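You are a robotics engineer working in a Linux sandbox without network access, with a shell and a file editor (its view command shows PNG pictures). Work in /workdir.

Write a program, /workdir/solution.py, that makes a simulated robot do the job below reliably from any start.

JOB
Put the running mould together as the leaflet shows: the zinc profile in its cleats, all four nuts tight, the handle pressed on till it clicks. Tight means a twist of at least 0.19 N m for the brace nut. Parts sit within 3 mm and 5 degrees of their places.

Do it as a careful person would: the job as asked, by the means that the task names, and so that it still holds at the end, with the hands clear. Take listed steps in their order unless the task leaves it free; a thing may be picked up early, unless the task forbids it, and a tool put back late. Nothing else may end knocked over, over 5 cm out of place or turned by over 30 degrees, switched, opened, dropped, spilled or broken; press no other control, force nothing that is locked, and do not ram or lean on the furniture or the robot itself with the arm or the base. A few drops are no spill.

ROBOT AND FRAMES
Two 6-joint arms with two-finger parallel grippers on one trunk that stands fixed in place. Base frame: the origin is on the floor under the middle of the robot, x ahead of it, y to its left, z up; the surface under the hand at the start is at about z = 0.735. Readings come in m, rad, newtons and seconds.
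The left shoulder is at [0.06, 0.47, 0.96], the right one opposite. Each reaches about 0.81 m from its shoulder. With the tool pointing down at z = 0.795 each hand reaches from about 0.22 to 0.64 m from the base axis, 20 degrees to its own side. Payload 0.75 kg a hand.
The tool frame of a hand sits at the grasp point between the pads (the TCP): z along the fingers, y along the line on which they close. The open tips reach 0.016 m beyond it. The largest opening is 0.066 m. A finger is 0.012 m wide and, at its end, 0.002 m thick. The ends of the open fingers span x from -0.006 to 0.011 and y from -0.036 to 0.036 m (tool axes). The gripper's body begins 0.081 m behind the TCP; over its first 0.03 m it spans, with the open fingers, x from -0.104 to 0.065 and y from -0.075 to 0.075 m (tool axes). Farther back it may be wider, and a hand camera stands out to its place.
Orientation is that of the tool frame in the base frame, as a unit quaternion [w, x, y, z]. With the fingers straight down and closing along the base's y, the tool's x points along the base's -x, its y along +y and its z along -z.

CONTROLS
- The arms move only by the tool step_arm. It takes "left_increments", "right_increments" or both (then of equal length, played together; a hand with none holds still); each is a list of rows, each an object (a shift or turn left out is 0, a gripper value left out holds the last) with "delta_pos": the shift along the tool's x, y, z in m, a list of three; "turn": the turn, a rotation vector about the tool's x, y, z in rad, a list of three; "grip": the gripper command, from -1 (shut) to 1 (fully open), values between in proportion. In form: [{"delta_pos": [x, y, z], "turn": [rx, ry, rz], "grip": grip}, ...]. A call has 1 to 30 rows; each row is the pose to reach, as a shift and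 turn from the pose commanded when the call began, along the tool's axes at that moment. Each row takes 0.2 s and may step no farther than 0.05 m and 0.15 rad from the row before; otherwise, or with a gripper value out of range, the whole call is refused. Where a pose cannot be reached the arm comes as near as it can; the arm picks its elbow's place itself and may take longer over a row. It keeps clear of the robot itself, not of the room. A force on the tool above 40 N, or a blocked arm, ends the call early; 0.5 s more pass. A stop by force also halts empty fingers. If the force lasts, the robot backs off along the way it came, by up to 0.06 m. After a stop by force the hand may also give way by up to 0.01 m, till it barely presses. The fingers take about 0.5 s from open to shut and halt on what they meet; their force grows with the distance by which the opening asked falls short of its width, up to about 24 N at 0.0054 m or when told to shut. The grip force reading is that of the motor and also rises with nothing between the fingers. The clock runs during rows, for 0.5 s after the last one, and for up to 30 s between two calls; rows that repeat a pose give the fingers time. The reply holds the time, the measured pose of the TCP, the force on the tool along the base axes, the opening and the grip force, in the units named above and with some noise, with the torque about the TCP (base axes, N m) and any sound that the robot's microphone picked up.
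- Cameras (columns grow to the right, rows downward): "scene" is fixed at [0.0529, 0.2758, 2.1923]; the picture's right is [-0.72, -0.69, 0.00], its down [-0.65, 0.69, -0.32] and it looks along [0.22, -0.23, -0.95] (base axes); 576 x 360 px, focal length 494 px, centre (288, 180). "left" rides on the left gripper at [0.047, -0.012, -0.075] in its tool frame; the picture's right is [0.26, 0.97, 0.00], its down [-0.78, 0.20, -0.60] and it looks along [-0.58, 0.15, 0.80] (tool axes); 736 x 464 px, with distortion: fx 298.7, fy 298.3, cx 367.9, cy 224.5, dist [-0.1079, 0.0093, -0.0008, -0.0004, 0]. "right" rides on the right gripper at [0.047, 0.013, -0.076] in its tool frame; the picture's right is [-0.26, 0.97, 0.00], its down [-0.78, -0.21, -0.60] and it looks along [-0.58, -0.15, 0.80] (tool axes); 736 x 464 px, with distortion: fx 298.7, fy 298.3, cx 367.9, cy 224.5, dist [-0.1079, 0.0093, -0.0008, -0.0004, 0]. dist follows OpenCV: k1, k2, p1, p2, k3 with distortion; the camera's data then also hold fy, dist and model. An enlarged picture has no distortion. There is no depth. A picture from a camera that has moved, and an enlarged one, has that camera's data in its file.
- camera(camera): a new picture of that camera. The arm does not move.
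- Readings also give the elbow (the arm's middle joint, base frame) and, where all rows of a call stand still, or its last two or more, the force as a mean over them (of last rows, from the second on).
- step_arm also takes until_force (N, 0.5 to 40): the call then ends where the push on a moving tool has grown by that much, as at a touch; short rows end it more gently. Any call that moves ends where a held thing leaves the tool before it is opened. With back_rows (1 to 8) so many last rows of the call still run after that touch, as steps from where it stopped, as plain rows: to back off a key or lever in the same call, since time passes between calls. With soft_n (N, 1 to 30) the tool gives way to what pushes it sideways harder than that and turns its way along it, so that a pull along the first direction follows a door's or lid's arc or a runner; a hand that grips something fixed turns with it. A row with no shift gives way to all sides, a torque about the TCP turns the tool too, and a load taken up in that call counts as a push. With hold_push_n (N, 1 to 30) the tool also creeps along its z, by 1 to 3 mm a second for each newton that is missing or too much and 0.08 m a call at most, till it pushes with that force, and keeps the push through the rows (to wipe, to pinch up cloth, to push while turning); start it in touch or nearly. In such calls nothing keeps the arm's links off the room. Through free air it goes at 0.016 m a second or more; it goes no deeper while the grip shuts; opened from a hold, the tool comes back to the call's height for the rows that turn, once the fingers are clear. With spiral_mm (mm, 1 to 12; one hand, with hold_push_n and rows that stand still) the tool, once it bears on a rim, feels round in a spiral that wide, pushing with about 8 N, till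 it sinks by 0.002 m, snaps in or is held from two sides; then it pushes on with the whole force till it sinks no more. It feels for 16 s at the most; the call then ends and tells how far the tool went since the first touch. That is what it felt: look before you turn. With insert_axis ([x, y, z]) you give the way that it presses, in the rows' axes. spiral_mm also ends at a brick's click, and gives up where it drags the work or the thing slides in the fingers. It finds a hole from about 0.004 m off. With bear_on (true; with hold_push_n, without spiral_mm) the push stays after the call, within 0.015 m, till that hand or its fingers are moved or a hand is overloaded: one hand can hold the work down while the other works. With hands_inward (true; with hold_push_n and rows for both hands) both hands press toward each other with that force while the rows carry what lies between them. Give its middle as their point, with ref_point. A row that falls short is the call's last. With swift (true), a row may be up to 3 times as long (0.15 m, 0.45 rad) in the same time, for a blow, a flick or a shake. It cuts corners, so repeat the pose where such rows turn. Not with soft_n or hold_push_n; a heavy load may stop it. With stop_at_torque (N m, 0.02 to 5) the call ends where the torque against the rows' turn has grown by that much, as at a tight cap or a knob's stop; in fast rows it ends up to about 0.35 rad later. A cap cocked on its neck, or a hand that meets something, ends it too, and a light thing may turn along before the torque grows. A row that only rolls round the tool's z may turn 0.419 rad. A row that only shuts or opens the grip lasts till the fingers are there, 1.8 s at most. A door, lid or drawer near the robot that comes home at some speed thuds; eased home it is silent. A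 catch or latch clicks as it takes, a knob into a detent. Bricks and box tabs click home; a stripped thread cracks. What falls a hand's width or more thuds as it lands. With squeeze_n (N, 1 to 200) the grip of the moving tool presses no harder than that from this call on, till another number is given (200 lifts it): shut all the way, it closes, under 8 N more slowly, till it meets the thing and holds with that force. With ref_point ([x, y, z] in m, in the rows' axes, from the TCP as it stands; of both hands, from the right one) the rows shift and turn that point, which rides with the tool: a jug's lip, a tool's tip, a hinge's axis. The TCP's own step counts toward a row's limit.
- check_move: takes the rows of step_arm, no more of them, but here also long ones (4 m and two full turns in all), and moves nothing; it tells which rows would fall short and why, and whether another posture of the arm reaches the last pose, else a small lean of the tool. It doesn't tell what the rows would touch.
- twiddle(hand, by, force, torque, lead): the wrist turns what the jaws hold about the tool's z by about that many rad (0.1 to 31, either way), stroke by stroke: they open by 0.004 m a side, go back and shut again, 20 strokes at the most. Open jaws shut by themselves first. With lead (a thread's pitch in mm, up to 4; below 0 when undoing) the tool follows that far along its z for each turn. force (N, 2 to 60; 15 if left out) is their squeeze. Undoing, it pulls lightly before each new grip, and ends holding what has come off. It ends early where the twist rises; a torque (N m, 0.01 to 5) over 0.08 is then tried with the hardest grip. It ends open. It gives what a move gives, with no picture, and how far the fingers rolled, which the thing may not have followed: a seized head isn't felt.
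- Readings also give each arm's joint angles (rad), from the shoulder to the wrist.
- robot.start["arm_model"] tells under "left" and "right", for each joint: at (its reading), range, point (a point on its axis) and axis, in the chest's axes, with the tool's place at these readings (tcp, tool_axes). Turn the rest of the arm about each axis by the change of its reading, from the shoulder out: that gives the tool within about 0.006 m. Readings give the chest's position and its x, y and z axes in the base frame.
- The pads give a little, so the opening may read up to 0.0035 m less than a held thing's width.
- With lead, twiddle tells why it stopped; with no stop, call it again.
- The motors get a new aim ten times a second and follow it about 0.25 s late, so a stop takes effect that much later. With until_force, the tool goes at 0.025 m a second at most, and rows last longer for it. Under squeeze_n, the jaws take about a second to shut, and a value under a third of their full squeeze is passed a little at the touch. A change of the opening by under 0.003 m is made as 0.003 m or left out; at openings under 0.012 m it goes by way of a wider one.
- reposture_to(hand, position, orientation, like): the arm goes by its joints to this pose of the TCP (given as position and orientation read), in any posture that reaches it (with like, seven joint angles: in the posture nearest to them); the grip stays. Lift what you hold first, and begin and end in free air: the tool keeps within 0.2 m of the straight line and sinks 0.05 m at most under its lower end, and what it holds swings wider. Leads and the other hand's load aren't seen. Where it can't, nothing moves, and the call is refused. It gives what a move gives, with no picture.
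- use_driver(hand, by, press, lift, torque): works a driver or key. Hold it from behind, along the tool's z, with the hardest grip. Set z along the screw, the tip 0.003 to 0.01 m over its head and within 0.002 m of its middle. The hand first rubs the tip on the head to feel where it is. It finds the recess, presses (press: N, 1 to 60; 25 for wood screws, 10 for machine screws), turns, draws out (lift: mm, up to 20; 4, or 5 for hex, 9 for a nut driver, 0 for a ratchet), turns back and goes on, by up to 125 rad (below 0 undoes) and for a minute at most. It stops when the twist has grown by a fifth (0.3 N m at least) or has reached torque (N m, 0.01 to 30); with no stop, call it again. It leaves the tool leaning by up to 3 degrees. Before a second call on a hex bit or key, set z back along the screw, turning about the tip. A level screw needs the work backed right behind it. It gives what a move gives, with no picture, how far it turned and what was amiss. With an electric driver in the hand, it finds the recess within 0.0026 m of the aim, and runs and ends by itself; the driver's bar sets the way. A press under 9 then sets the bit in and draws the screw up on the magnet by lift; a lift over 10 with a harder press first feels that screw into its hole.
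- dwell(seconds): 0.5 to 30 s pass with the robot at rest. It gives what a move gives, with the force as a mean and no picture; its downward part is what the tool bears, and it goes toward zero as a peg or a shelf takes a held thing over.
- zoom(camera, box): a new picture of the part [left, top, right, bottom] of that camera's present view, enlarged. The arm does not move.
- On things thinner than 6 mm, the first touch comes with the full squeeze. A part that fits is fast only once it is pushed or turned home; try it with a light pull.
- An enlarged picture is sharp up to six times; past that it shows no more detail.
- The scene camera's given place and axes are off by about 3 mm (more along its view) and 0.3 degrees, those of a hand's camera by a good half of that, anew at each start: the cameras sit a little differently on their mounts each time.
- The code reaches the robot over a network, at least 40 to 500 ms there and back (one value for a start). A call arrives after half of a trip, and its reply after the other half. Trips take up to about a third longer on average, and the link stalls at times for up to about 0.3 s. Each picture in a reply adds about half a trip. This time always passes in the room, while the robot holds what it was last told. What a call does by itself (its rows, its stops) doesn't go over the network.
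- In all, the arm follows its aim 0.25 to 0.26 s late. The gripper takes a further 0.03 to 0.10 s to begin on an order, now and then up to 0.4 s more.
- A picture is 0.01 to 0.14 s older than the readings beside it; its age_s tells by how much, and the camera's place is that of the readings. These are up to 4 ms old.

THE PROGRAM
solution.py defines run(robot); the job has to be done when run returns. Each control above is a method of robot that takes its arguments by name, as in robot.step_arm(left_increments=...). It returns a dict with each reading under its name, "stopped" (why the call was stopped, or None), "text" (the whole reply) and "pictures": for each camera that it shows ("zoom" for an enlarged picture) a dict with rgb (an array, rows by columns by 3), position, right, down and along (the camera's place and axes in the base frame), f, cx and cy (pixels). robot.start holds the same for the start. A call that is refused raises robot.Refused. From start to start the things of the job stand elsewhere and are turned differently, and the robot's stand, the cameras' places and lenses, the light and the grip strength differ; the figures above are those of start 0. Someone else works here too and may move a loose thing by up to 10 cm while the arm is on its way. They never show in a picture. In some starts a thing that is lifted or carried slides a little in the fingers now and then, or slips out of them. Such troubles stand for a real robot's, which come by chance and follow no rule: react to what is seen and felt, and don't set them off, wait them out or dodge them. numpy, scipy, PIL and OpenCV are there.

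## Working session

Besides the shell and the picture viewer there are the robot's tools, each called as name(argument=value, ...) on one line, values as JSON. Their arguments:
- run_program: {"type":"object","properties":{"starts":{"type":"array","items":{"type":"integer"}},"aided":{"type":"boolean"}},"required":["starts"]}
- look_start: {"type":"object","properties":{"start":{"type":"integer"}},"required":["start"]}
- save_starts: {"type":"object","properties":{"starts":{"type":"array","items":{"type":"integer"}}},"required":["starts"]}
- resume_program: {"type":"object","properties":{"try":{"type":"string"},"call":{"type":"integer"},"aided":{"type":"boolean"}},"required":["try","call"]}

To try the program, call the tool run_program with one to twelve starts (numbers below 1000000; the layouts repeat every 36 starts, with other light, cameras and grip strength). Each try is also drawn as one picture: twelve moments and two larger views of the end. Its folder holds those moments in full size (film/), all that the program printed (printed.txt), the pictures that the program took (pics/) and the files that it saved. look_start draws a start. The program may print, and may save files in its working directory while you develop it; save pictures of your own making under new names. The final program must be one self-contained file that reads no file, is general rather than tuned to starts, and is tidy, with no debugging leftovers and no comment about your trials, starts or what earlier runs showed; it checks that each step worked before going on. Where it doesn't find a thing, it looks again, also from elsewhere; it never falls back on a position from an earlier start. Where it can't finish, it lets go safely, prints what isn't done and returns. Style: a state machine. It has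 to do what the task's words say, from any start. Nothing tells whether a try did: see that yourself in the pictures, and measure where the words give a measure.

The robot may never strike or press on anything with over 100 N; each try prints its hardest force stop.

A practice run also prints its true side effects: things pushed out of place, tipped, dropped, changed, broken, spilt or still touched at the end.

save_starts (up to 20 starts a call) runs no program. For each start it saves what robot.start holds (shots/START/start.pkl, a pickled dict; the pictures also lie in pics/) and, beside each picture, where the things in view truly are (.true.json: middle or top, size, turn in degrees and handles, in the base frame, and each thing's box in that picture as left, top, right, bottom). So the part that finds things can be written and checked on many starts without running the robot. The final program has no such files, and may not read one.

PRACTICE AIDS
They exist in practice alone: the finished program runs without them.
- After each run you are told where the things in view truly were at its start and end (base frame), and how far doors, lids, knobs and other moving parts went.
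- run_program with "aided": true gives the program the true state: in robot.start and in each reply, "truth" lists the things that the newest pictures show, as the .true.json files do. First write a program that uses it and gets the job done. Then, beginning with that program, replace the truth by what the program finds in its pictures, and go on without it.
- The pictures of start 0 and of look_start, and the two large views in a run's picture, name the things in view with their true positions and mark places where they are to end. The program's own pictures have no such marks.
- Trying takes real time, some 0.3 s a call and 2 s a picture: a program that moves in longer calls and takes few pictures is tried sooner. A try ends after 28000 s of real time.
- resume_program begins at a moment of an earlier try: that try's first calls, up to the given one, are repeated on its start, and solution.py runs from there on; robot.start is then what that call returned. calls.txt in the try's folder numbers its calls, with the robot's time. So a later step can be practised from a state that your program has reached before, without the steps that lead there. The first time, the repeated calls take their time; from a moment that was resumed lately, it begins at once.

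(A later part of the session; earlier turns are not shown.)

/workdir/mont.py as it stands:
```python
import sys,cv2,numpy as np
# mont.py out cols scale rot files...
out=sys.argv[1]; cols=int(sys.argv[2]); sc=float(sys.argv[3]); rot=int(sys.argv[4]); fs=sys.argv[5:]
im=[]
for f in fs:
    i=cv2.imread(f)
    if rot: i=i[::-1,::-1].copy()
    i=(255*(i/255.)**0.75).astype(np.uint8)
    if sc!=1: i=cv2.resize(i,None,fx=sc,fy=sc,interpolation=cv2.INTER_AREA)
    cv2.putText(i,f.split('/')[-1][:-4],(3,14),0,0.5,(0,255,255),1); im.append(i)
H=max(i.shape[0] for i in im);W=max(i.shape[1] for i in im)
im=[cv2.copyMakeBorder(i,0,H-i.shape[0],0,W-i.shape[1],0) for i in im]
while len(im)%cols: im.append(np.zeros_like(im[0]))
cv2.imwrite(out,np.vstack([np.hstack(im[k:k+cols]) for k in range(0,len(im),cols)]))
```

```bash
cd /workdir && cat src/j_job.py exp/dbg.py exp/job.py
```

```text
# ---------------------------------------------------------------- the job

def kit_scene():
    scene = Scene()
    for name, kind, shape, count in (
            ('board', 'board', board_shape(), 1), ('leaflet', 'leaflet', leaflet_shape(), 1),
            ('slipper', 'slipper', slipper_shape(), 1), ('stock', 'stock', stock_shape(), 1),
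            ('zinc', 'zinc', zinc_shape(), 1), ('long brace', 'brace', brace_shape(93.5), 1),
            ('short brace', 'brace', brace_shape(70.7), 1), ('pillar', 'pillar', pillar_shape(), 2),
            ('nut', 'nut', nut_shape(), 4), ('handle', 'handle', handle_shape(), 1)):
        for _ in range(count):
            scene.add(name, kind, shape)
    return scene


class Job:
    """The state machine. Each state is a method that gives the next one; a failure leads to 'recover'."""

    SETBACKS = 14
    STROKES = 22

    def __init__(self, robot):
        self.scene = kit_scene()
        self.rig = Rig(robot, self.scene)
        self.space = Space(self.rig, self.scene)
        self.eyes = Eyes(self.rig, self.scene, self.space)
        self.planner = Planner(self.rig, self.scene, self.space, self.eyes)
        self.hands = Hands(self.rig, self.scene, self.space, self.eyes)
        self.steps, self.done = leaflet_steps(), []
        self.plan = self.fitting = None
        self.setbacks, self.failures, self.searches = 0, 0, 0

    def run(self, state=None):
        state = state or self.survey
        while state:
            try:
                state = state()
            except (Failed, self.rig.robot.Refused) as trouble:
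                print('Setback in %s: %s' % (state.__name__, trouble))
                self.setbacks += 1
                self.failures += 1
                if self.setbacks < self.SETBACKS:
                    state = self.recover
                else:
                    state = self.give_up if self.setbacks < self.SETBACKS + 3 else self.report

    # ------------------------------------------------------------ finding the parts

    def survey(self):
        eyes, leaflet = self.eyes, self.scene.named('leaflet')
        eyes.locate_board()
        pictures = eyes.survey()
        eyes.slide_to_fit(leaflet, pictures, eyes.board.world @ shift((0.26, 0, -9 * MM)), 0.12, 15 * DEG)
        for part in self.planner.loose():
            if not any((self.scene.fit(picture, part) or 0) >= SEEN for picture in pictures):
                part.lose()
        unseen = eyes.search(pictures)
        for _ in range(6):
            if eyes.missing() and len(unseen):
                crowded = np.argmax([np.sum(norm(unseen - point) < 0.04) for point in unseen[::10]])
                point = unseen[::10][crowded]
                unseen = unseen[norm(unseen - point) > 0.08]
                eyes.search(eyes.look_around(point, 0.25, ((10, 40), (35, -30))))
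        return self.choose

    def search(self):
        """Looks for what is missing: first around where it was last, then everywhere, from new sides each time."""
        eyes = self.eyes
        self.searches += 1
        for part in eyes.missing():
            if not part.known and part.local[2, 3] > 0:
                point = np.r_[part.centre[:2], BOARD_TOP]
                eyes.search(eyes.look_around(point, 0.33, ((15, 25), (35, -35), (35, 70))))
        if eyes.missing():
            eyes.search(eyes.survey(40 * (-1) ** self.searches * self.searches ** 0.5))
        return self.check if self.fitting and self.planner.slipper.known else self.choose

    # ------------------------------------------------------------ moving the parts

    def choose(self):
        if not self.steps:
            return self.inspect
        missing, step = self.eyes.missing(), self.steps[0]
        needed = not self.planner.slipper.known or all(part.name != step.part for part in self.planner.loose())
        if missing and self.searches < (3 if needed else 1):
            return self.search
        if needed:
            print('Not found: the %s' % missing[0].name)
            return self.give_up
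        if self.failures >= 3:
            self.planner.barred.append((step, self.planner.slipper.place))
            self.failures = 0
        held = next((arm.load for arm in self.rig.arms if arm.load), None)
        self.plan = self.planner.onward(held, self.steps) if held else self.planner.next_move(self.steps)
        if not self.plan:
            print('There is no way to get on with %s' % step.name)
            return self.give_up
        if held:
            return self.fit if self.plan.purpose == 'fit' else self.set_down
        return self.slide if self.plan.purpose == 'slide' else self.pick

    def pick(self):
        plan = self.plan
        self.space.park(but=plan.arm)
        self.hands.pick(plan)
        self.plan = (self.planner.fitting(plan.part, self.steps[0]) if plan.purpose == 'fit' else
                     self.planner.carriage(plan.part, plan.goal[None], 0.025, 'ferry'))
        if not self.plan:
            raise Failed('the %s sits badly in the fingers' % plan.part.name)
        return self.fit if plan.purpose == 'fit' else self.set_down

    def set_down(self):
        self.space.park(but=self.plan.arm)
        if self.plan.purpose == 'back':
            fitting = Fitting(self.hands, self.plan, ZINC_BACK)
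            fitting.approach()
            fitting.insert()
            fitting.release()
            fitting.rest([fitting.spotter, fitting.arm])
        else:
            self.hands.set_down(self.plan)
        return self.choose

    def slide(self):
        self.space.park(but=self.plan.arm)
        self.hands.slide(self.plan)
        return self.choose

    def fit(self):
        self.space.park(but=self.plan.arm)
        fitting = Fitting(self.hands, self.plan, self.steps[0])
        fitting.approach()
        self.fitting = fitting
        fitting.insert()
        fitting.release()
        return self.check

    # ------------------------------------------------------------ making sure, and making fast

    def check(self):
        """Makes sure that the part has come to rest on its seat."""
        fitting, step = self.fitting, self.steps[0]
        height = fitting.rest([fitting.spotter, fitting.arm])
        views = self.eyes.views(fitting.mouth, 0.22, ((45, 30), (55, -30)))
        while height is None and (arm := next(views, None)):
            height = fitting.rest([arm])
        if height is None:
            self.fitting = None
            raise Failed('the %s is not on its seat' % step.part)
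        fitting.part.step = step
        if step.part == 'nut':
            return self.tighten
        return self.press if step.part == 'handle' or height > 2 * MM else self.tick

    def tighten(self):
        nut = self.fitting.part
        arm, T, hold = self.planner.upright(nut.centre + 0.0115 * Z, 0.04, [], steadied=True)
        self.space.park(but=arm)
        tightening = Tightening(self.fitting, arm)
        tightening.start(T, hold)
        if not any(tightening.stroke() for _ in range(self.STROKES)):
            raise Failed('the nut does not run down')
        self.hands.let_go(arm, 0.035)
        tightening.observe()
        if hold:
            self.hands.let_go(hold.arm)
        if self.fitting.height() > 2 * MM:
            raise Failed('the nut is stuck above the brace')
        return self.tick

    def press(self):
        fitting, part = self.fitting, self.fitting.part
        point = np.array(PRESS_POINTS[part.kind]) * MM
        arm, T, _ = self.planner.upright(carry(part.world, point) + TIPS[2] * Z, 0, self.space.obstacles([part]))

        def touching():
            return pose(T[:3, :3], carry(part.world, point) - T[:3, :3] @ TIPS)

        self.space.park(but=arm)
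        self.hands.hover(arm, touching(), 0.035, 0)
        fitting.arm, fitting.spotter = arm, self.eyes.watch_from_side(arm, fitting.mouth, [arm.joints_for(T)])
        fitting.shake_mould(2)
        self.hands.check_mould([fitting.spotter, arm])
        self.hands.press(arm, touching, (15, 22, 30) if part.kind == 'handle' else (8,))
        arm.grip(OPEN)
        height = fitting.rest([fitting.spotter, arm])
        if height is None or height > 2 * MM or (part.kind == 'handle' and not fitting.clicked):
            raise Failed('the %s is not pressed home' % part.name)
        return self.tick

    def tick(self):
        print('Done: %s' % self.steps[0].name)
        self.done.append(self.fitting)
        self.steps, self.fitting = self.steps[1:], None
        self.failures = self.searches = 0
        return self.choose

    def inspect(self):
        """A last look at the whole mould from several sides."""
        slipper = self.planner.slipper
        slipper.loosen(2 * FLAT)
        for fitting in self.done:
            fitting.part.loosen(sigmas(0.7, 0.5))
        point = carry(slipper.world, np.array([0, -60, 60]) * MM)
        looks = [self.eyes.look(arm) for arm in self.eyes.views(point, 0.25, ((50, 15), (35, -40), (35, 60)))]
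        for fitting in self.done:
            seen = any((shares.get(fitting.part) or 0) >= SEEN for _, shares in looks)
            if not seen or norm(fitting.misses()).max() > 3 * MM:
                print('Not confirmed in the last look: %s' % fitting.step.name)
        self.space.park()
        return self.report

    # ------------------------------------------------------------ when something has gone wrong

    def free_hands(self):
        """Lets go of all that is not being carried, and lifts the hands that are down among the parts."""
        for arm in self.rig.arms:
            if not arm.load and arm.width < OPEN - 13 * MM:
                arm.grip(arm.width + 13 * MM)
            if arm.tool[2, 3] < BOARD_TOP + 0.16:
                arm.rise(0.05)

    def recover(self):
        fitting = self.fitting
        if fitting and fitting.part.held and fitting.height() < fitting.step.lead - fitting.step.bite:
            fitting.release()
        self.free_hands()
        self.searches = 0
        if fitting and not fitting.part.held:
            return self.check if self.planner.slipper.known else self.search
        self.fitting = None
        return self.choose

    def give_up(self):
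        """Sets down what is still in the hands, and takes them out of the way."""
        self.free_hands()
        for arm in self.rig.arms:
            if arm.load:
                self.plan = self.planner.put_away(arm.load, self.steps)
                if self.plan:
                    self.set_down()
        self.space.park()
        return self.report

    def report(self):
        for step in self.steps:
            print('Not done: %s' % step.name)
        if not self.steps:
            print('The running mould is together.')


def run(robot):
    Job(robot).run()

# ======================= development hooks
import pickle, time, os, sys, copy, builtins, traceback
np.set_printoptions(precision=1, suppress=True, linewidth=190)
_out = []
def print(*a, **k):
    if not _out: _out.append(open('log.txt', 'w'))
    builtins.print(*a, file=_out[0], flush=True)
    if a and isinstance(a[0], str) and a[0].startswith(('Setback', 'Not ', 'There is', 'The running', 'CRASH')) and not (a[0].startswith('Not done') and ND): builtins.print(*a)
    if a and isinstance(a[0], str) and a[0].startswith('Not done'): ND.append(1)
ND = []
class Tap:
    def __init__(s, robot):
        s.robot, s.start, s.Refused, s.n, s.truth, s.places = robot, robot.start, robot.Refused, 0, [], []
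        s.note(robot.start, True)
    def note(s, o, first=False):
        s.t = o.get('time', getattr(s, 't', 0))
        if 'left_position' in o: s.tools = np.array([o['left_position'], o['right_position']])
        if o.get('truth') and o.get('pictures'):
            s.truth = o['truth']
            for t in s.truth:
                c = np.array(t['centre'])
                if not any(n == t['name'] and norm(c - p) < .008 for n, p in s.places):
                    s.places.append((t['name'], c))
                    if not first and norm(s.tools - c).min() > .12: print('   [%d] NEWPLACE' % s.n, t['name'], c * 1000, t['yaw'], t['tilt'])
    def __getattr__(s, name):
        def f(**kw):
            try: o = getattr(s.robot, name)(**kw)
            except s.Refused as e:
                print('   [%d] REFUSED %s: %s' % (s.n, name, e)); raise
            s.n += 1; s.note(o)
            if o.get('stopped'): print('   [%d] STOPPED %s: %s' % (s.n, name, o['stopped']))
            extra = [l for l in o.get('text', '').split('\n') if 'sound' in l or 'heard' in l]
            if extra: print('   [%d] SOUND' % s.n, extra)
            return o
        return f
def overlay(pic, scene, name, only=None):
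    im = (255 * (pic.rgb[:, :, ::-1] / 255.) ** .75).astype(np.uint8).copy()
    for part in scene.parts:
        if part.known and (only is None or part in only):
            o = scene.outline(pic, [part], 500)
            if len(o):
                f, c = o.match(part.world, 3)
                for (u, v), ok in zip(o.place(part.world)[0], (np.abs(f) < 1.3) & (c > .5)):
                    im[int(round(v)), int(round(u))] = (0, 255, 0) if ok else (255, 0, 255)
    im = im[::-1, ::-1].copy()
    if name: cv2.imwrite(name, im, [cv2.IMWRITE_JPEG_QUALITY, 90])
    return im
_absorb = Scene.absorb
DRAW = True
_frames = []
def freeze(scene, picture):
    idx = lambda o: None if o is None else scene.members.index(o)
    return dict(cov=scene.covariance.astype(np.float32), n=picture.arm.rig.robot.n, side=picture.arm.side,
                nodes=[(idx(m.parent), m.local, getattr(m, 'known', None)) if isinstance(m, Node) else (m.errors, m.q, m.remainder, m.width, m.shoulder, m.lens_place) for m in scene.members],
                pic={k: getattr(picture, k) for k in ('size', 'focal', 'centre', 'lens', 'mount')})
def absorb(self, picture, *a, **k):
    robot = picture.arm.rig.robot; n = robot.n
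    if not _frames: _frames.append(open('frames.pkl', 'wb'))
    pickle.dump(freeze(self, picture), _frames[0]); _frames[0].flush()
    r = _absorb(self, picture, *a, **k)
    print('      pic %d %s f%d' % (n, picture.arm.side[0], picture.focal[0]), ' '.join('%s:%.2f' % (p.name.replace(' ', '')[:4], s) for p, s in r.items() if s is not None))
    sl = self.named('slipper')
    for t in robot.truth:
        if t['name'] == 'slipper' and sl.known and not sl.held:
            d = (heading(sl.world) / DEG - 90 - t['yaw'] + 90) % 180 - 90
            if abs(d) > 3.5: print('   [%d] YAWOFF %.1f' % (n, d))
    if DRAW: overlay(picture, self, 'o%04d.jpg' % n)
    return r
Scene.absorb = absorb
def make(robot):
    scene = kit_scene(); rig = Rig(robot, scene); space = Space(rig, scene)
    return scene, rig, space, Eyes(rig, scene, space)
def checkpoint(job, state):
    rig = job.rig; robot = rig.robot; rig.robot = None
    class P(pickle.Pickler):
        def persistent_id(s, o):
            if isinstance(o, type) and globals().get(o.__name__) is o and o.__module__ == Scene.__module__: return o.__name__
    for arm in rig.arms: arm.view.blurred = {}
    P(open('cp%d_%s.pkl' % (robot.n, state), 'wb')).dump(job); rig.robot = robot
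def restore(robot, path):
    class U(pickle.Unpickler):
        def persistent_load(s, name):
            if name == 'Plan':
                class Q(tuple):
                    def __new__(c, *a): return Plan(*a) if len(a) == len(Plan._fields) else None
                return Q
            return globals()[name]
    job = U(open(path, 'rb')).load(); job.rig.robot = robot
    job.planner.holding = {}; job.rig.__dict__.setdefault('clicks', 0)
    for k, v in vars(Hands(job.rig, job.scene, job.space, job.eyes)).items(): job.hands.__dict__.setdefault(k, v)
    for p in job.scene.parts: p.__dict__.setdefault("fumbled", 0)
    fresh = {s.name: s for s in leaflet_steps()}
    for s in job.steps: s.__dict__.update(fresh[s.name].__dict__)
    return job

def wrap_state(name):
    f = getattr(Job, name)
    def g(self):
        robot = self.rig.robot
        print('== %s call %d t %.0f cpu %.0f' % (name, robot.n, robot.t, time.process_time()))
        if name in ('choose', 'fit', 'check', 'tighten', 'press', 'search', 'set_down', 'recover', 'inspect'): checkpoint(self, name)
        try: r = f(self)
        except Failed:
            print('   at', robot.n, ' < '.join('%s:%d' % (x.name, x.lineno) for x in traceback.extract_tb(sys.exc_info()[2])[:0:-1])); raise
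        p = self.plan
        if name in ('choose', 'pick') and p and r.__name__ in ('pick', 'slide', 'fit', 'set_down'):
            print('   PLAN %s %s by %s cost %.1f from' % (p.purpose, p.part.name, p.arm.side, p.cost), p.part.place / MM, 'tilt %.0f' % (angle_between(p.part.world[:3, 2], Z) / DEG), 'to', p.goal[:3, 3] / MM,
                  'slants %.0f %.0f' % tuple(angle_between((T @ p.grasp)[:3, 2], -Z) / DEG for T in (p.part.world, p.goal)), 'w %.1f' % (p.arm.width / MM))
        if name in ('survey', 'search'):
            for part in self.scene.parts: print('   ', part.name, part.known and part.centre / MM, 'tilt %.0f' % (angle_between(part.world[:3, 2], Z) / DEG))
        return r
    g.__name__ = name; setattr(Job, name, g)
for name in 'survey search choose pick set_down slide fit check tighten press tick inspect recover give_up'.split(): wrap_state(name)
def wrap(cls, name, after):
    f = getattr(cls, name)
    def g(self, *a, **k):
        r = f(self, *a, **k); after(self, r, sys._getframe(1).f_code.co_name); return r
    setattr(cls, name, g)
wrap(Fitting, 'watch', lambda s, r, by: print('   %-8s' % by, s.arm.rig.robot.n, s.misses().ravel() / MM, 'turn', offset(s.home, s.part.world)[3:] / DEG, 'q3 %.2f' % s.arm.q[2], 'f', s.arm.force))
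wrap(Fitting, 'rest', lambda s, r, by: print('   rest', r is not None, s.misses().ravel() / MM, 'turn', offset(s.home, s.part.world)[3:] / DEG))
wrap(Tightening, 'observe', lambda s, r, by: print('   nut', s.arm.rig.robot.n, s.fitting.misses().ravel() / MM, 'slipper', s.hands.slipper.place / MM, '%.1f' % (heading(s.hands.slipper.world) / DEG)))
wrap(Tightening, 'snug', lambda s, r, by: print('   snug', r, 'firm %.2f' % s.firm_for, 'w %.1f' % (s.arm.width / MM), ' '.join('%.0f' % (100 * t) for t in s.twists[-32:])))
wrap(Planner, 'upright', lambda s, r, by: print('   upright', r[0].side, r[2] and 'hold w%.0f slant %.0f cost %.1f' % (r[2].width / MM, angle_between(r[2].grasp[:3, 2], -Z) / DEG, r[2].cost)))
wrap(Hands, 'close_on', lambda s, r, by: print('   closed', by, s.rig.robot.n, ' '.join('%.1f' % (a.width / MM) for a in s.rig.arms)))
wrap(Eyes, 'has_colour', lambda s, r, by: r or print('   NOCOLOUR', s.rig.robot.n))
wrap(Hands, 'press', lambda s, r, by: print('   pressed, clicks', s.rig.clicks))
wrap(Arm, 'settle', lambda s, r, by: r > 1.5 * MM and print('   [%d] UNSETTLED' % s.rig.robot.n, by, s.side, '%.1f' % (r / MM), 'f', s.force, 'lag', (s.q - s.aim - SAG) * 1000))
RESUME = None
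def run(robot):
    robot = Tap(robot)
    try:
        if RESUME:
            path = '/workdir/runs/%s.pkl' % RESUME; n, state = os.path.basename(path)[2:-4].split('_', 1)
            job = restore(robot, path); robot.n = int(n); job.run(getattr(job, state))
        else: Job(robot).run()
    except Exception:
        print('CRASH', traceback.format_exc()[-700:])
    import resource; print('END call %d t %.0f cpu %.0f mem %d' % (robot.n, robot.t, time.process_time(), resource.getrusage(0).ru_maxrss / 1000))
```

```bash
cd /workdir && python mont.py /tmp/m.png 4 0.8 0 $(for n in 0 1 2 3 5 6 8 11 12 18 22 33; do ls shots/$n/pics/*scene.png; done) && cat rp.py && cat ed.py && cat sim.py && ls runs | tail -12 && df -h . | tail -1 && nproc
```

```text
import glob,pickle,sys,time,json
for f in sorted(glob.glob('/workdir/src/*.py')): exec(compile(open(f).read(),f,'exec'))
_p=print; _ab=Scene.absorb
exec(open('/workdir/exp/dbg.py').read())
print=_p; Scene.absorb=_ab
class Fake:
    def __init__(s,start): s.start=start
def grid(ims,cols,out,sc=1):
    H=max(i.shape[0] for i in ims);W=max(i.shape[1] for i in ims)
    ims=[cv2.copyMakeBorder(i,0,H-i.shape[0],0,W-i.shape[1],0) for i in ims]
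    while len(ims)%cols: ims.append(np.zeros_like(ims[0]))
    M=np.vstack([np.hstack(ims[k:k+cols]) for k in range(0,len(ims),cols)])
    if sc!=1: M=cv2.resize(M,None,fx=sc,fy=sc,interpolation=cv2.INTER_AREA)
    cv2.imwrite(out,M)
def replay(run):
    """yields (scene, rig, space, eyes, call name, picture) for every picture of a logged run; board found on the first"""
    L=pickle.load(open(f'/workdir/runs/{run}/log.pkl','rb'))
    scene,rig,space,eyes=make(Fake(L[0][2]))
    scene.things={}
    for name,kw,o in L:
        for t in o.get('truth') or []: scene.things[tuple(t['centre'])]=t
    for name,(x,y,z,yaw) in START_PLACES.items():
        part=next(p for p in scene.parts if p.name==name)
        part.attach(eyes.board,shift(np.array([x,y,z])*MM)@spin(Z,yaw*DEG),sigmas((2,2,.05),(.03,1 if name=='zinc' else .03,1.5))); part.known=True
    for name,kw,o in L[1:]:
        for arm in rig.arms:
            if arm.side+'_position' in o: arm.read(o)
        if name in('camera','zoom'):
            arm=rig.left if kw['camera']=='left' else rig.right
            pic=Picture(o['pictures']['zoom' if name=='zoom' else arm.side],arm)
            if not eyes.board.known: eyes.find_board(pic)
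            yield scene,rig,space,eyes,name,pic
RUNS=[f'012_start{k}' for k in (3,5,16,28,32,35)]
def dataset(run,DATA=[]):
    """scene with the board at (0,0,.744), pinned pictures, true small things"""
    if not DATA: DATA.append(pickle.load(open('/workdir/data.pkl','rb')))
    D,things,P=DATA[0][run]
    scene,rig,space,eyes=make(Fake(pickle.load(open('/workdir/shots/0/start.pkl','rb'))))
    B=shift((0,0,BOARD_TOP)); eyes.board.attach(None,B,sigmas(.01,.001)); eyes.board.known=True
    for p in scene.parts[1:]:
        if p.name in P: p.attach(eyes.board,P[p.name],sigmas(.01,.001)); p.known=True
    pics=[]
    for d in D:
        pic=Picture.__new__(Picture); pic.__dict__.update({k:d[k] for k in('rgb','size','focal','centre','lens')})
        pic.arm=rig.left if d['side']=='left' else rig.right; pic.anchor=eyes.board; pic.mount=d['fixed']; pic.blurred={}; pic.name=d['name']
        pic.blockers=[b for T,F in zip(d['tools'],d['fore']) for b in [(FINGERS[s],B@T@shift(s*.033*Y)) for s in(-1,1)]+[(PALM,B@T),([FOREARM],B@F)]]
        pics.append(pic)
    small=[dict(t,at=t['rel']+B[:3,3]) for t in things if t['name'] in('pillar','brace nut','red handle','leaflet')]
    return scene,rig,space,eyes,pics,small
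def thaw(run, calls):
    """yields (n, job, picture) with the scene as it was before that picture was absorbed"""
    import subprocess
    job=Job(Fake(pickle.load(open('/workdir/shots/%d/start.pkl'%(int(run.split('start')[1])%36),'rb')))); sc=job.scene
    f=open(f'/workdir/runs/{run}/frames.pkl','rb')
    while True:
        try: d=pickle.load(f)
        except EOFError: return
        if d['n'] not in calls: continue
        for m,s in zip(sc.members,d['nodes']):
            if isinstance(m,Node):
                m.parent=None if s[0] is None else sc.members[s[0]]; m.local=s[1]
                if s[2] is not None: m.known=s[2]
            else: m.errors,m.q,m.remainder,m.width,m.shoulder,m.lens_place=s; m.correct(np.zeros(9))
        sc.covariance=d['cov'].astype(float)
        p=Picture.__new__(Picture); p.__dict__.update(d['pic']); p.arm=getattr(job.rig,d['side']); p.anchor=p.arm.camera; p.blurred={}; p.blockers=None
        p.rgb=cv2.imread(subprocess.check_output(['/workdir/pf.py',run,str(d['n'])]).decode().strip())[:,:,::-1]
        yield d['n'],job,p
def sub(path, a, b, n=1):
    path = path if '/' in path else __import__('glob').glob('/workdir/src/%s_*.py' % path)[0]
    s=open(path).read(); assert s.count(a)>=1, (path,a); assert n==0 or s.count(a)==n,(path,a,s.count(a)); open(path,'w').write(s.replace(a,b))
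def between(path, a, z, b):
    """replaces from the start of a up to the start of z"""
    path = path if '/' in path else __import__('glob').glob('/workdir/src/%s_*.py' % path)[0]
    s=open(path).read(); assert s.count(a)==1,(path,a,s.count(a)); i=s.index(a); j=s.index(z,i+1) if z else len(s); open(path,'w').write(s[:i]+b+s[j:])
# logic test with a kinematic stand-in for the robot; the belief is the truth.  sim.py [-v] starts...
import sys
ARGS=sys.argv[1:]; __name__='sim'
exec(open('/workdir/dry.py').read())
import traceback,signal
def _al(*a): raise Exception("TIMEOUT")
signal.signal(signal.SIGALRM,_al)
class Stand:
    class Refused(Exception): pass
    def __init__(s,start): s.start=start; s.n=0; s.t=0; s.hook=None
    def bind(s,job):
        s.job=job; s.arms={a.side:a for a in job.rig.arms}
        s.aim={k:a.aim.copy() for k,a in s.arms.items()}; s.q={k:a.q.copy() for k,a in s.arms.items()}; s.w={k:OPEN for k in s.arms}; s.text=''; s.worst=(1,'')
    def reply(s,**more):
        s.n+=1; o=dict(stopped=None,text=s.text,time=s.t,**more); s.text=''
        for k,a in s.arms.items():
            T=a.frames(s.q[k])[-1]
            o.update({k+'_position':T[:3,3],k+'_orientation':np.roll(Rotation.from_matrix(T[:3,:3]).as_quat(),1),k+'_width':s.w[k],k+'_grasp_force':0,
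                k+'_wrist_force':np.zeros(3),k+'_moment':np.array([0,0,.35]),k+'_joint angles':np.insert(s.q[k],2,0)})
        return o
    def move(s,k,aim):
        s.aim[k]=aim; s.q[k]=np.clip(s.q[k],aim+SAG-FRICTION,aim+SAG+FRICTION)
    def step_arm(s,left_increments=None,right_increments=None,**kw):
        k='left' if left_increments else 'right'; a=s.arms[k]; T0=a.frames(s.aim[k])[-1]; last=T0
        for r in left_increments or right_increments:
            T=T0@pose(rotation(r['turn']),r['delta_pos']); d=inv(last)@T; last=T; s.t+=.2
            roll=norm(turn_of(d)[:2])<1e-6 and norm(d[:3,3])<1e-6
            if norm(d[:3,3])>.05 or norm(turn_of(d))>(.419 if roll else .15): raise s.Refused('row too long')
            q=a.solve(T,s.aim[k] if abs(s.aim[k][4])>.3 else None)
            if abs(s.aim[k][4])<=.3: q=min((a.solve(T,np.full(6,v)) for v in(1,-1)),key=lambda q:np.abs(q-s.aim[k]).max())
            if np.isnan(q).any(): raise Exception('unreachable row')
            s.move(k,q)
            if 'grip' in r:
                w=(r['grip']+1)/2*OPEN
                if w<s.w[k] and not a.load:
                    T=a.tool_at(s.q[k]); bodies=[p.body for p in s.job.scene.parts if p.known]
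                    hits=[cast(bodies,carry(T,np.array([.0025,sg*(s.w[k]/2+.002),.011])),-sg*T[None,:3,1])[0][0] for sg in(1,-1)]
                    w=max(w,s.w[k]+.004-sum(hits)-.001) if np.isfinite(hits).all() else w
                s.w[k]=w
        if 'hold_push_n' in kw: s.text='heard: snap'
        if s.hook: s.hook(s,k)
        return s.reply()
    def reposture_to(s,hand,position,orientation,like):
        s.move(hand,np.delete(like,2)); return s.reply()
    def camera(s,camera):
        a=s.arms[camera]; T=a.reading@shift(a.lens_place)@a.view.mount; d=dict(s.start['pictures'][camera]); d.update(right=T[:3,0],down=T[:3,1],along=T[:3,2],position=T[:3,3])
        return s.reply(pictures={camera:d,'zoom':d})
    def zoom(s,camera,box): return s.camera(camera)
Scene.fit=lambda self,picture,part,least=0,alone=False: 0.9
def job_for(n,seed=0):
    robot=Stand(pickle.load(open(f'/workdir/shots/{n}/start.pkl','rb'))); job=Job(robot)
    src=layout(n,seed)[0]
    for p,o in zip(job.scene.parts,src.parts):
        p.attach(None if p.kind=='board' else job.eyes.board,o.local,sigmas(.1,.1)); p.known=True
    for arm in job.rig.arms: arm.q=HOME.copy(); arm.aim=HOME-SAG; arm.remainder=pose(); arm.correct(np.zeros(9))
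    robot.bind(job); return job,robot
def simulate(n,hook=None,seed=0):
    global print
    job,robot=job_for(n,seed); out=[]; robot.hook=hook; t0=time.time()
    def note(*a):
        if not a[0].startswith(('Done','Not done')): out.append('\n   !'+a[0]+' '+(' < '.join(x.name for x in traceback.extract_tb(sys.exc_info()[2])[:0:-1]) if sys.exc_info()[2] else '')+'\n  ')
    print=note
    def tap(name):
        f=getattr(job,name)
        def g():
            p=job.plan
            if name=='pick': out.append(('%s:%s' if p.purpose=='fit' else '[%s:%s>%.0f,%.0f]').replace('%.0f,%.0f','%.0f,%.0f'%tuple(p.goal[:2,3]/MM))%(p.part.name[:3],p.arm.side[0]))
            if name=='slide': out.append('[SLIDE>%.0f,%.0f]'%tuple(p.goal[:2,3]/MM))
            return f()
        g.__name__=name; setattr(job,name,g)
    tap('pick'); tap('slide')
    st=job.planner.upright
    def up(*a,**k):
        r=st(*a,**k); out.append('/'+r[0].side[0]+('' if not k else 'H%.0f'%(r[2].width/MM) if r[2] else 'NOHOLD')); return r
    job.planner.upright=up
    signal.alarm(150)
    try: job.run(job.choose)
    except Exception: out.append('CRASH '+repr(sys.exc_info()[1])+" < ".join(x.name+":%d"%x.lineno for x in traceback.extract_tb(sys.exc_info()[2])[:0:-1]))
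    print=_p; print(n,'%.0fs'%(time.time()-t0),'calls',robot.n,' '.join(out).replace('\n   !The running mould is together. \n  ','OK'),flush=True)
    return job
if ARGS and ARGS[0].isdigit():
    for n in ARGS: simulate(int(n)%100,seed=int(n)//100)
026_start27
026_start3
026_start6
027_start1
028_start12
028_start18
028_start24
028_start27
028_start3
028_start32
028_start33
028_start5
/dev/vda        252G  9.0G   73G  11% /
2
```

View /tmp/m.png

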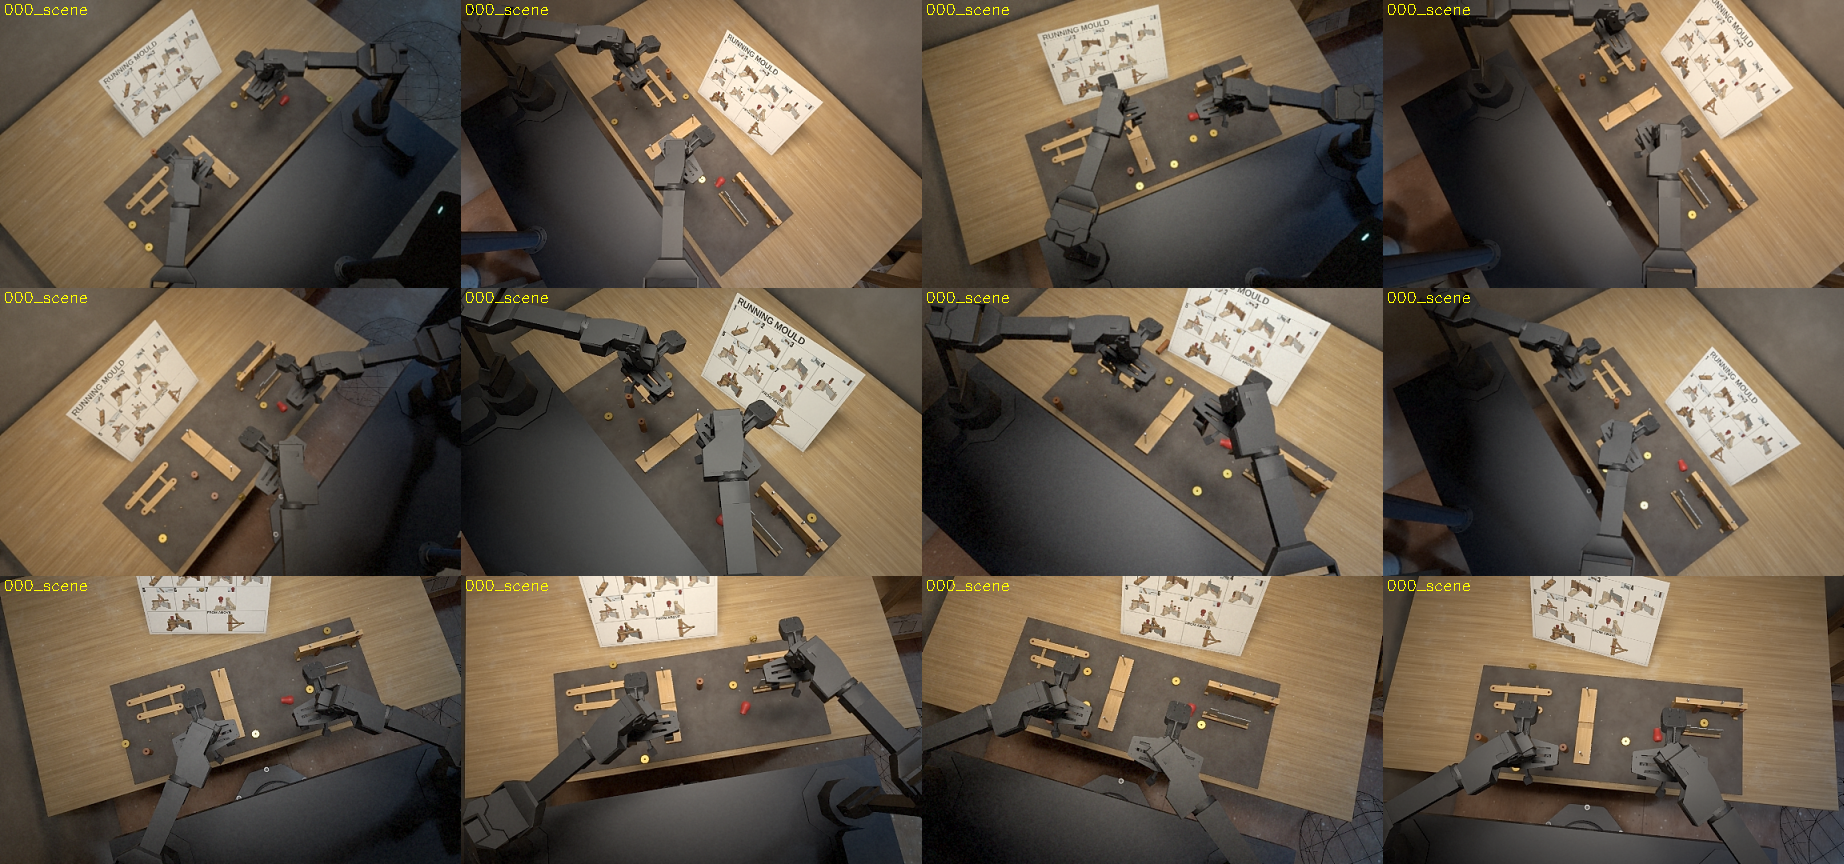

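```bash
cd /workdir && cp -r src src_028 && for s in 3 5 12 18 24 33; do echo "--- $s"; grep -m 18 "pic " runs/028_start$s/log.txt | cut -c1-110 | head -10; done; cat dry.py; cat pf.py
```

```text
--- 3
      pic 6 l f298 boar:0.94 slip:0.91 long:0.99 zinc:0.69 shor:0.99
      pic 9 l f298 boar:0.95 slip:0.85 long:1.00 shor:0.99 stoc:0.85
      pic 11 l f298 boar:0.95 slip:0.90 stoc:0.85 long:0.78 shor:0.85
      pic 13 l f298 boar:0.99 slip:0.84 long:0.97
      pic 15 l f298 boar:1.00 long:0.99 shor:1.00
      pic 17 l f298 boar:1.00 long:0.90 shor:0.96
      pic 19 l f298 boar:0.96 slip:1.00 long:1.00 shor:0.96
      pic 21 l f298 boar:0.95 slip:1.00 long:0.96 shor:1.00
      pic 23 l f298 boar:0.97 slip:0.98 long:0.96 stoc:0.86 zinc:0.67
      pic 26 r f298 boar:0.98 stoc:0.83 slip:0.80 zinc:0.90 shor:0.81
--- 5
      pic 6 l f298 boar:0.91 slip:0.48 long:0.99 shor:0.98
      pic 9 l f298 boar:0.52 slip:0.23 long:0.86 shor:0.54
      pic 11 l f298 boar:0.23 slip:0.14 stoc:0.21 long:0.53 shor:0.23
      pic 13 l f298 boar:0.22 slip:0.23 long:0.23 shor:0.23
      pic 15 l f298 boar:0.23 long:0.79 shor:0.06
      pic 17 l f298 boar:0.23 long:0.23 shor:0.78
      pic 19 l f298 boar:0.23 long:0.94 shor:0.12
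      pic 21 l f298 boar:0.21 slip:0.12 long:0.57 shor:0.47
      pic 23 l f298 boar:0.23 slip:0.23 long:0.23 stoc:0.16 zinc:0.10
      pic 26 r f298 boar:0.16 stoc:0.55 slip:0.51 zinc:0.67 shor:0.23
--- 12
      pic 6 l f298 boar:0.99 slip:0.89 long:1.00 shor:0.99
      pic 9 l f298 boar:0.97 slip:0.94 long:1.00 shor:0.99
      pic 11 l f298 boar:0.96 slip:0.93 stoc:0.88 long:0.80 shor:0.82
      pic 13 l f298 boar:1.00 slip:0.88 long:1.00
      pic 15 l f298 boar:0.96 long:0.99 shor:1.00
      pic 17 l f298 boar:0.98 long:0.90 shor:0.88
      pic 19 l f298 boar:0.97 slip:1.00 long:0.97 shor:0.96
      pic 21 l f298 boar:0.93 slip:1.00 long:0.98 shor:0.99
      pic 23 l f298 boar:0.98 slip:0.97 long:1.00 stoc:0.85 zinc:0.72
      pic 26 r f298 boar:0.97 slip:0.86 stoc:0.80 zinc:0.84 long:0.98 shor:0.94
--- 18
      pic 6 l f298 boar:0.97 slip:0.92 long:0.99 shor:1.00
      pic 9 l f298 boar:0.97 slip:0.93 long:1.00 shor:1.00 zinc:0.65
      pic 11 l f298 boar:0.95 slip:0.88 long:0.85 stoc:0.84 shor:0.94 zinc:0.78
      pic 13 l f298 boar:0.96 long:1.00 slip:0.84 shor:1.00 stoc:0.85
      pic 15 l f298 boar:0.98 long:1.00 shor:1.00
      pic 17 l f298 boar:0.99 slip:1.00 long:0.85 shor:0.88
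      pic 19 l f298 boar:0.95 slip:0.87 long:0.87 shor:0.87
      pic 21 l f298 boar:0.96 slip:1.00 long:1.00 shor:0.99
      pic 23 l f298 boar:0.98 slip:0.95 stoc:0.88 zinc:0.66
      pic 26 r f298 boar:0.95 slip:0.80 stoc:0.86 zinc:0.64 long:0.95
--- 24
      pic 6 l f298 boar:0.97 slip:0.94 long:0.99 shor:0.99 zinc:0.80
      pic 9 l f298 boar:0.88 slip:0.93 long:0.99 shor:0.98 zinc:0.62
      pic 11 l f298 boar:0.93 slip:0.94 long:0.81 stoc:0.85 shor:0.82 zinc:0.83
      pic 13 l f298 boar:0.93 long:1.00 slip:0.86 stoc:0.89
      pic 15 l f298 boar:0.95 long:1.00 shor:1.00
      pic 17 l f298 boar:0.92 slip:1.00 long:0.80 shor:0.84
      pic 19 l f298 boar:0.93 slip:0.89 long:0.83 shor:0.85
      pic 21 l f298 boar:0.98 slip:1.00 long:0.99 shor:0.99
      pic 23 l f298 boar:0.95 slip:0.89 stoc:0.96 zinc:0.76
      pic 26 r f298 boar:0.95 stoc:0.93 slip:0.86 zinc:0.92 shor:0.90
--- 33
      pic 6 l f298 boar:0.98 slip:0.89 long:0.99 shor:0.99
      pic 9 l f298 boar:0.98 slip:0.89 long:1.00 shor:0.99
      pic 11 l f298 boar:0.97 slip:0.88 long:0.79 stoc:0.86 shor:0.87 zinc:0.58
      pic 13 l f298 boar:0.99 long:1.00 shor:0.99 slip:0.75 stoc:0.87
      pic 15 l f298 boar:0.99 long:1.00 shor:1.00
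      pic 17 l f298 boar:1.00 slip:1.00 long:0.83 shor:0.85
      pic 19 l f298 boar:0.98 slip:0.83 long:0.83 shor:0.89
      pic 21 l f298 boar:0.97 slip:1.00 long:0.92 shor:0.98
      pic 23 l f298 boar:0.99 slip:0.95 long:0.92 stoc:0.86 zinc:0.62
      pic 26 r f298 boar:0.90 stoc:0.88 slip:0.80 zinc:0.62 long:0.96
# dry run of the planner on the true layouts: dry.py [starts]
exec(open('/workdir/rp.py').read())
Eyes.lay=lambda self,p,T,s: p.move_to(self.board,T,s)
def layout(n, seed=0):
    rng=np.random.default_rng(n+100*seed); T={}
    for c in ['scene','left','right']:
        for t in json.load(open(f'/workdir/shots/{n}/pics/000_{c}.true.json'))['things']: T[(t['name'],tuple(t['centre']))]=t
    T=list(T.values())
    scene,rig,space,eyes=make(Fake(pickle.load(open(f'/workdir/shots/{n}/start.pkl','rb'))))
    b=next(t for t in T if 'board' in t['name'])['centre']
    eyes.board.attach(None,shift((b[0],b[1],.744)),sigmas(.1,.01)); eyes.board.known=True
    for name,(x,y,z,yaw) in KIT.items():
        eyes.lay(scene.named(name),eyes.board.world@shift(np.array([x,y,z])*MM)@spin(Z,yaw*DEG),sigmas(.1,.1))
    eyes.lay(scene.named('leaflet'),shift(eyes.board.place+(.27,0,-.009)),sigmas(.1,.1))
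    for t in T:
        kind={'brace nut':'nut','pillar':'pillar','red handle':'handle'}.get(t['name'])
        if kind:
            p=next(p for p in scene.parts if p.kind==kind and not p.known)
            a=rng.uniform(0,6.28) if seed else (t['yaw']-90)*DEG
            if 15<t['tilt']<60:
                rel=np.array(t['centre'][:2])-b[:2]; k=np.argmax(np.abs(rel)-BOARD_HALF); a=np.arctan2(*(np.eye(2)[k]*np.sign(rel[k]))[::-1])
            W=shift(t['centre'])@spin(Z,a)@spin(Y,t['tilt']*DEG)@shift(-p.middle)
            eyes.lay(p,W if 15<t['tilt']<60 else eyes.rested(p,W),sigmas(.1,.1))
    for p in scene.parts:
        if not p.known: eyes.lay(p,eyes.board.world@shift((.05,-.36 if p.kind=='nut' else -.15,0)),sigmas(.1,.1))
    for arm in rig.arms: arm.q=HOME.copy(); arm.remainder=pose(); arm.correct(np.zeros(9))
    return scene,rig,space,eyes,b
def dry(n):
    scene,rig,space,eyes,b=layout(n); pl=Planner(rig,scene,space,eyes); steps=leaflet_steps(); out=[]; t0=time.time()
    for _ in range(40):
        if not steps: break
        plan=pl.next_move(steps)
        if plan is None: out.append('STUCK at '+steps[0].name+str([(p.name,(p.centre/MM).round(),round(p.world[2,2],1)) for p in scene.parts if p.name==steps[0].part and p.step is None])); break
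        p=plan.part; tag='%s:%s%.1f'%(p.name.replace(' brace','')[:3],plan.arm.side[0],plan.cost)
        if plan.purpose=='fit':
            s=steps.pop(0); base=scene.named(s.bases[0]); p.attach(base,inv(base.world)@shift(-s.stop*Z)@plan.goal,sigmas(.1,.1)); p.step=s
            if p.kind in('nut','handle'):
                try: a,T,h=pl.upright(p.centre+.0115*Z,.04,[],p.kind=='nut'); tag+='/%s%.1f'%(a.side[0],pl.effort(s,pl.slipper.world[None])[0])+('' if p.kind!='nut' else '(w%.0f,%.0f)'%(h.width/MM,angle_between(h.grasp[:3,2],-Z)/DEG) if h else '(NOHOLD)')
                except Failed: tag+='UNREACHED'
        elif plan.purpose=='slide':
            eyes.lay(pl.slipper,shift(plan.goal[:3,3]-p.place)@pl.slipper.world,sigmas(.1,.1)); tag='[SLIDE %s>%.0f]'%(tag,pl.slipper.place[1]/MM)
        else:
            eyes.lay(p,eyes.settled(p,plan.goal),sigmas(.1,.1)); p.ferried+=1; tag='[%s>%.0f,%.0f]'%(tag,*p.place[:2]/MM)
        out.append(tag)
    print(n,b[:2],'%.0fs'%(time.time()-t0),' '.join(out),flush=True)
if __name__=='__main__':
    for n in sys.argv[1:]: dry(int(n))
#!/usr/bin/env python3
# pf.py run call... : file names of the pictures taken at these calls
import sys,glob,re
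run=sys.argv[1]
calls=[int(l.split()[0]) for l in open(f'/workdir/runs/{run}/calls.txt') if l.split()[-1] in('camera','zoom')]
fs=sorted(glob.glob(f'/workdir/runs/{run}/pics/*.png'),key=lambda f:int(re.match(r'\d+',f.split('/')[-1]).group()))
k=len(fs)-len(calls)
print(" ".join(fs[calls.index(int(c))+k] for c in sys.argv[2:]))
```

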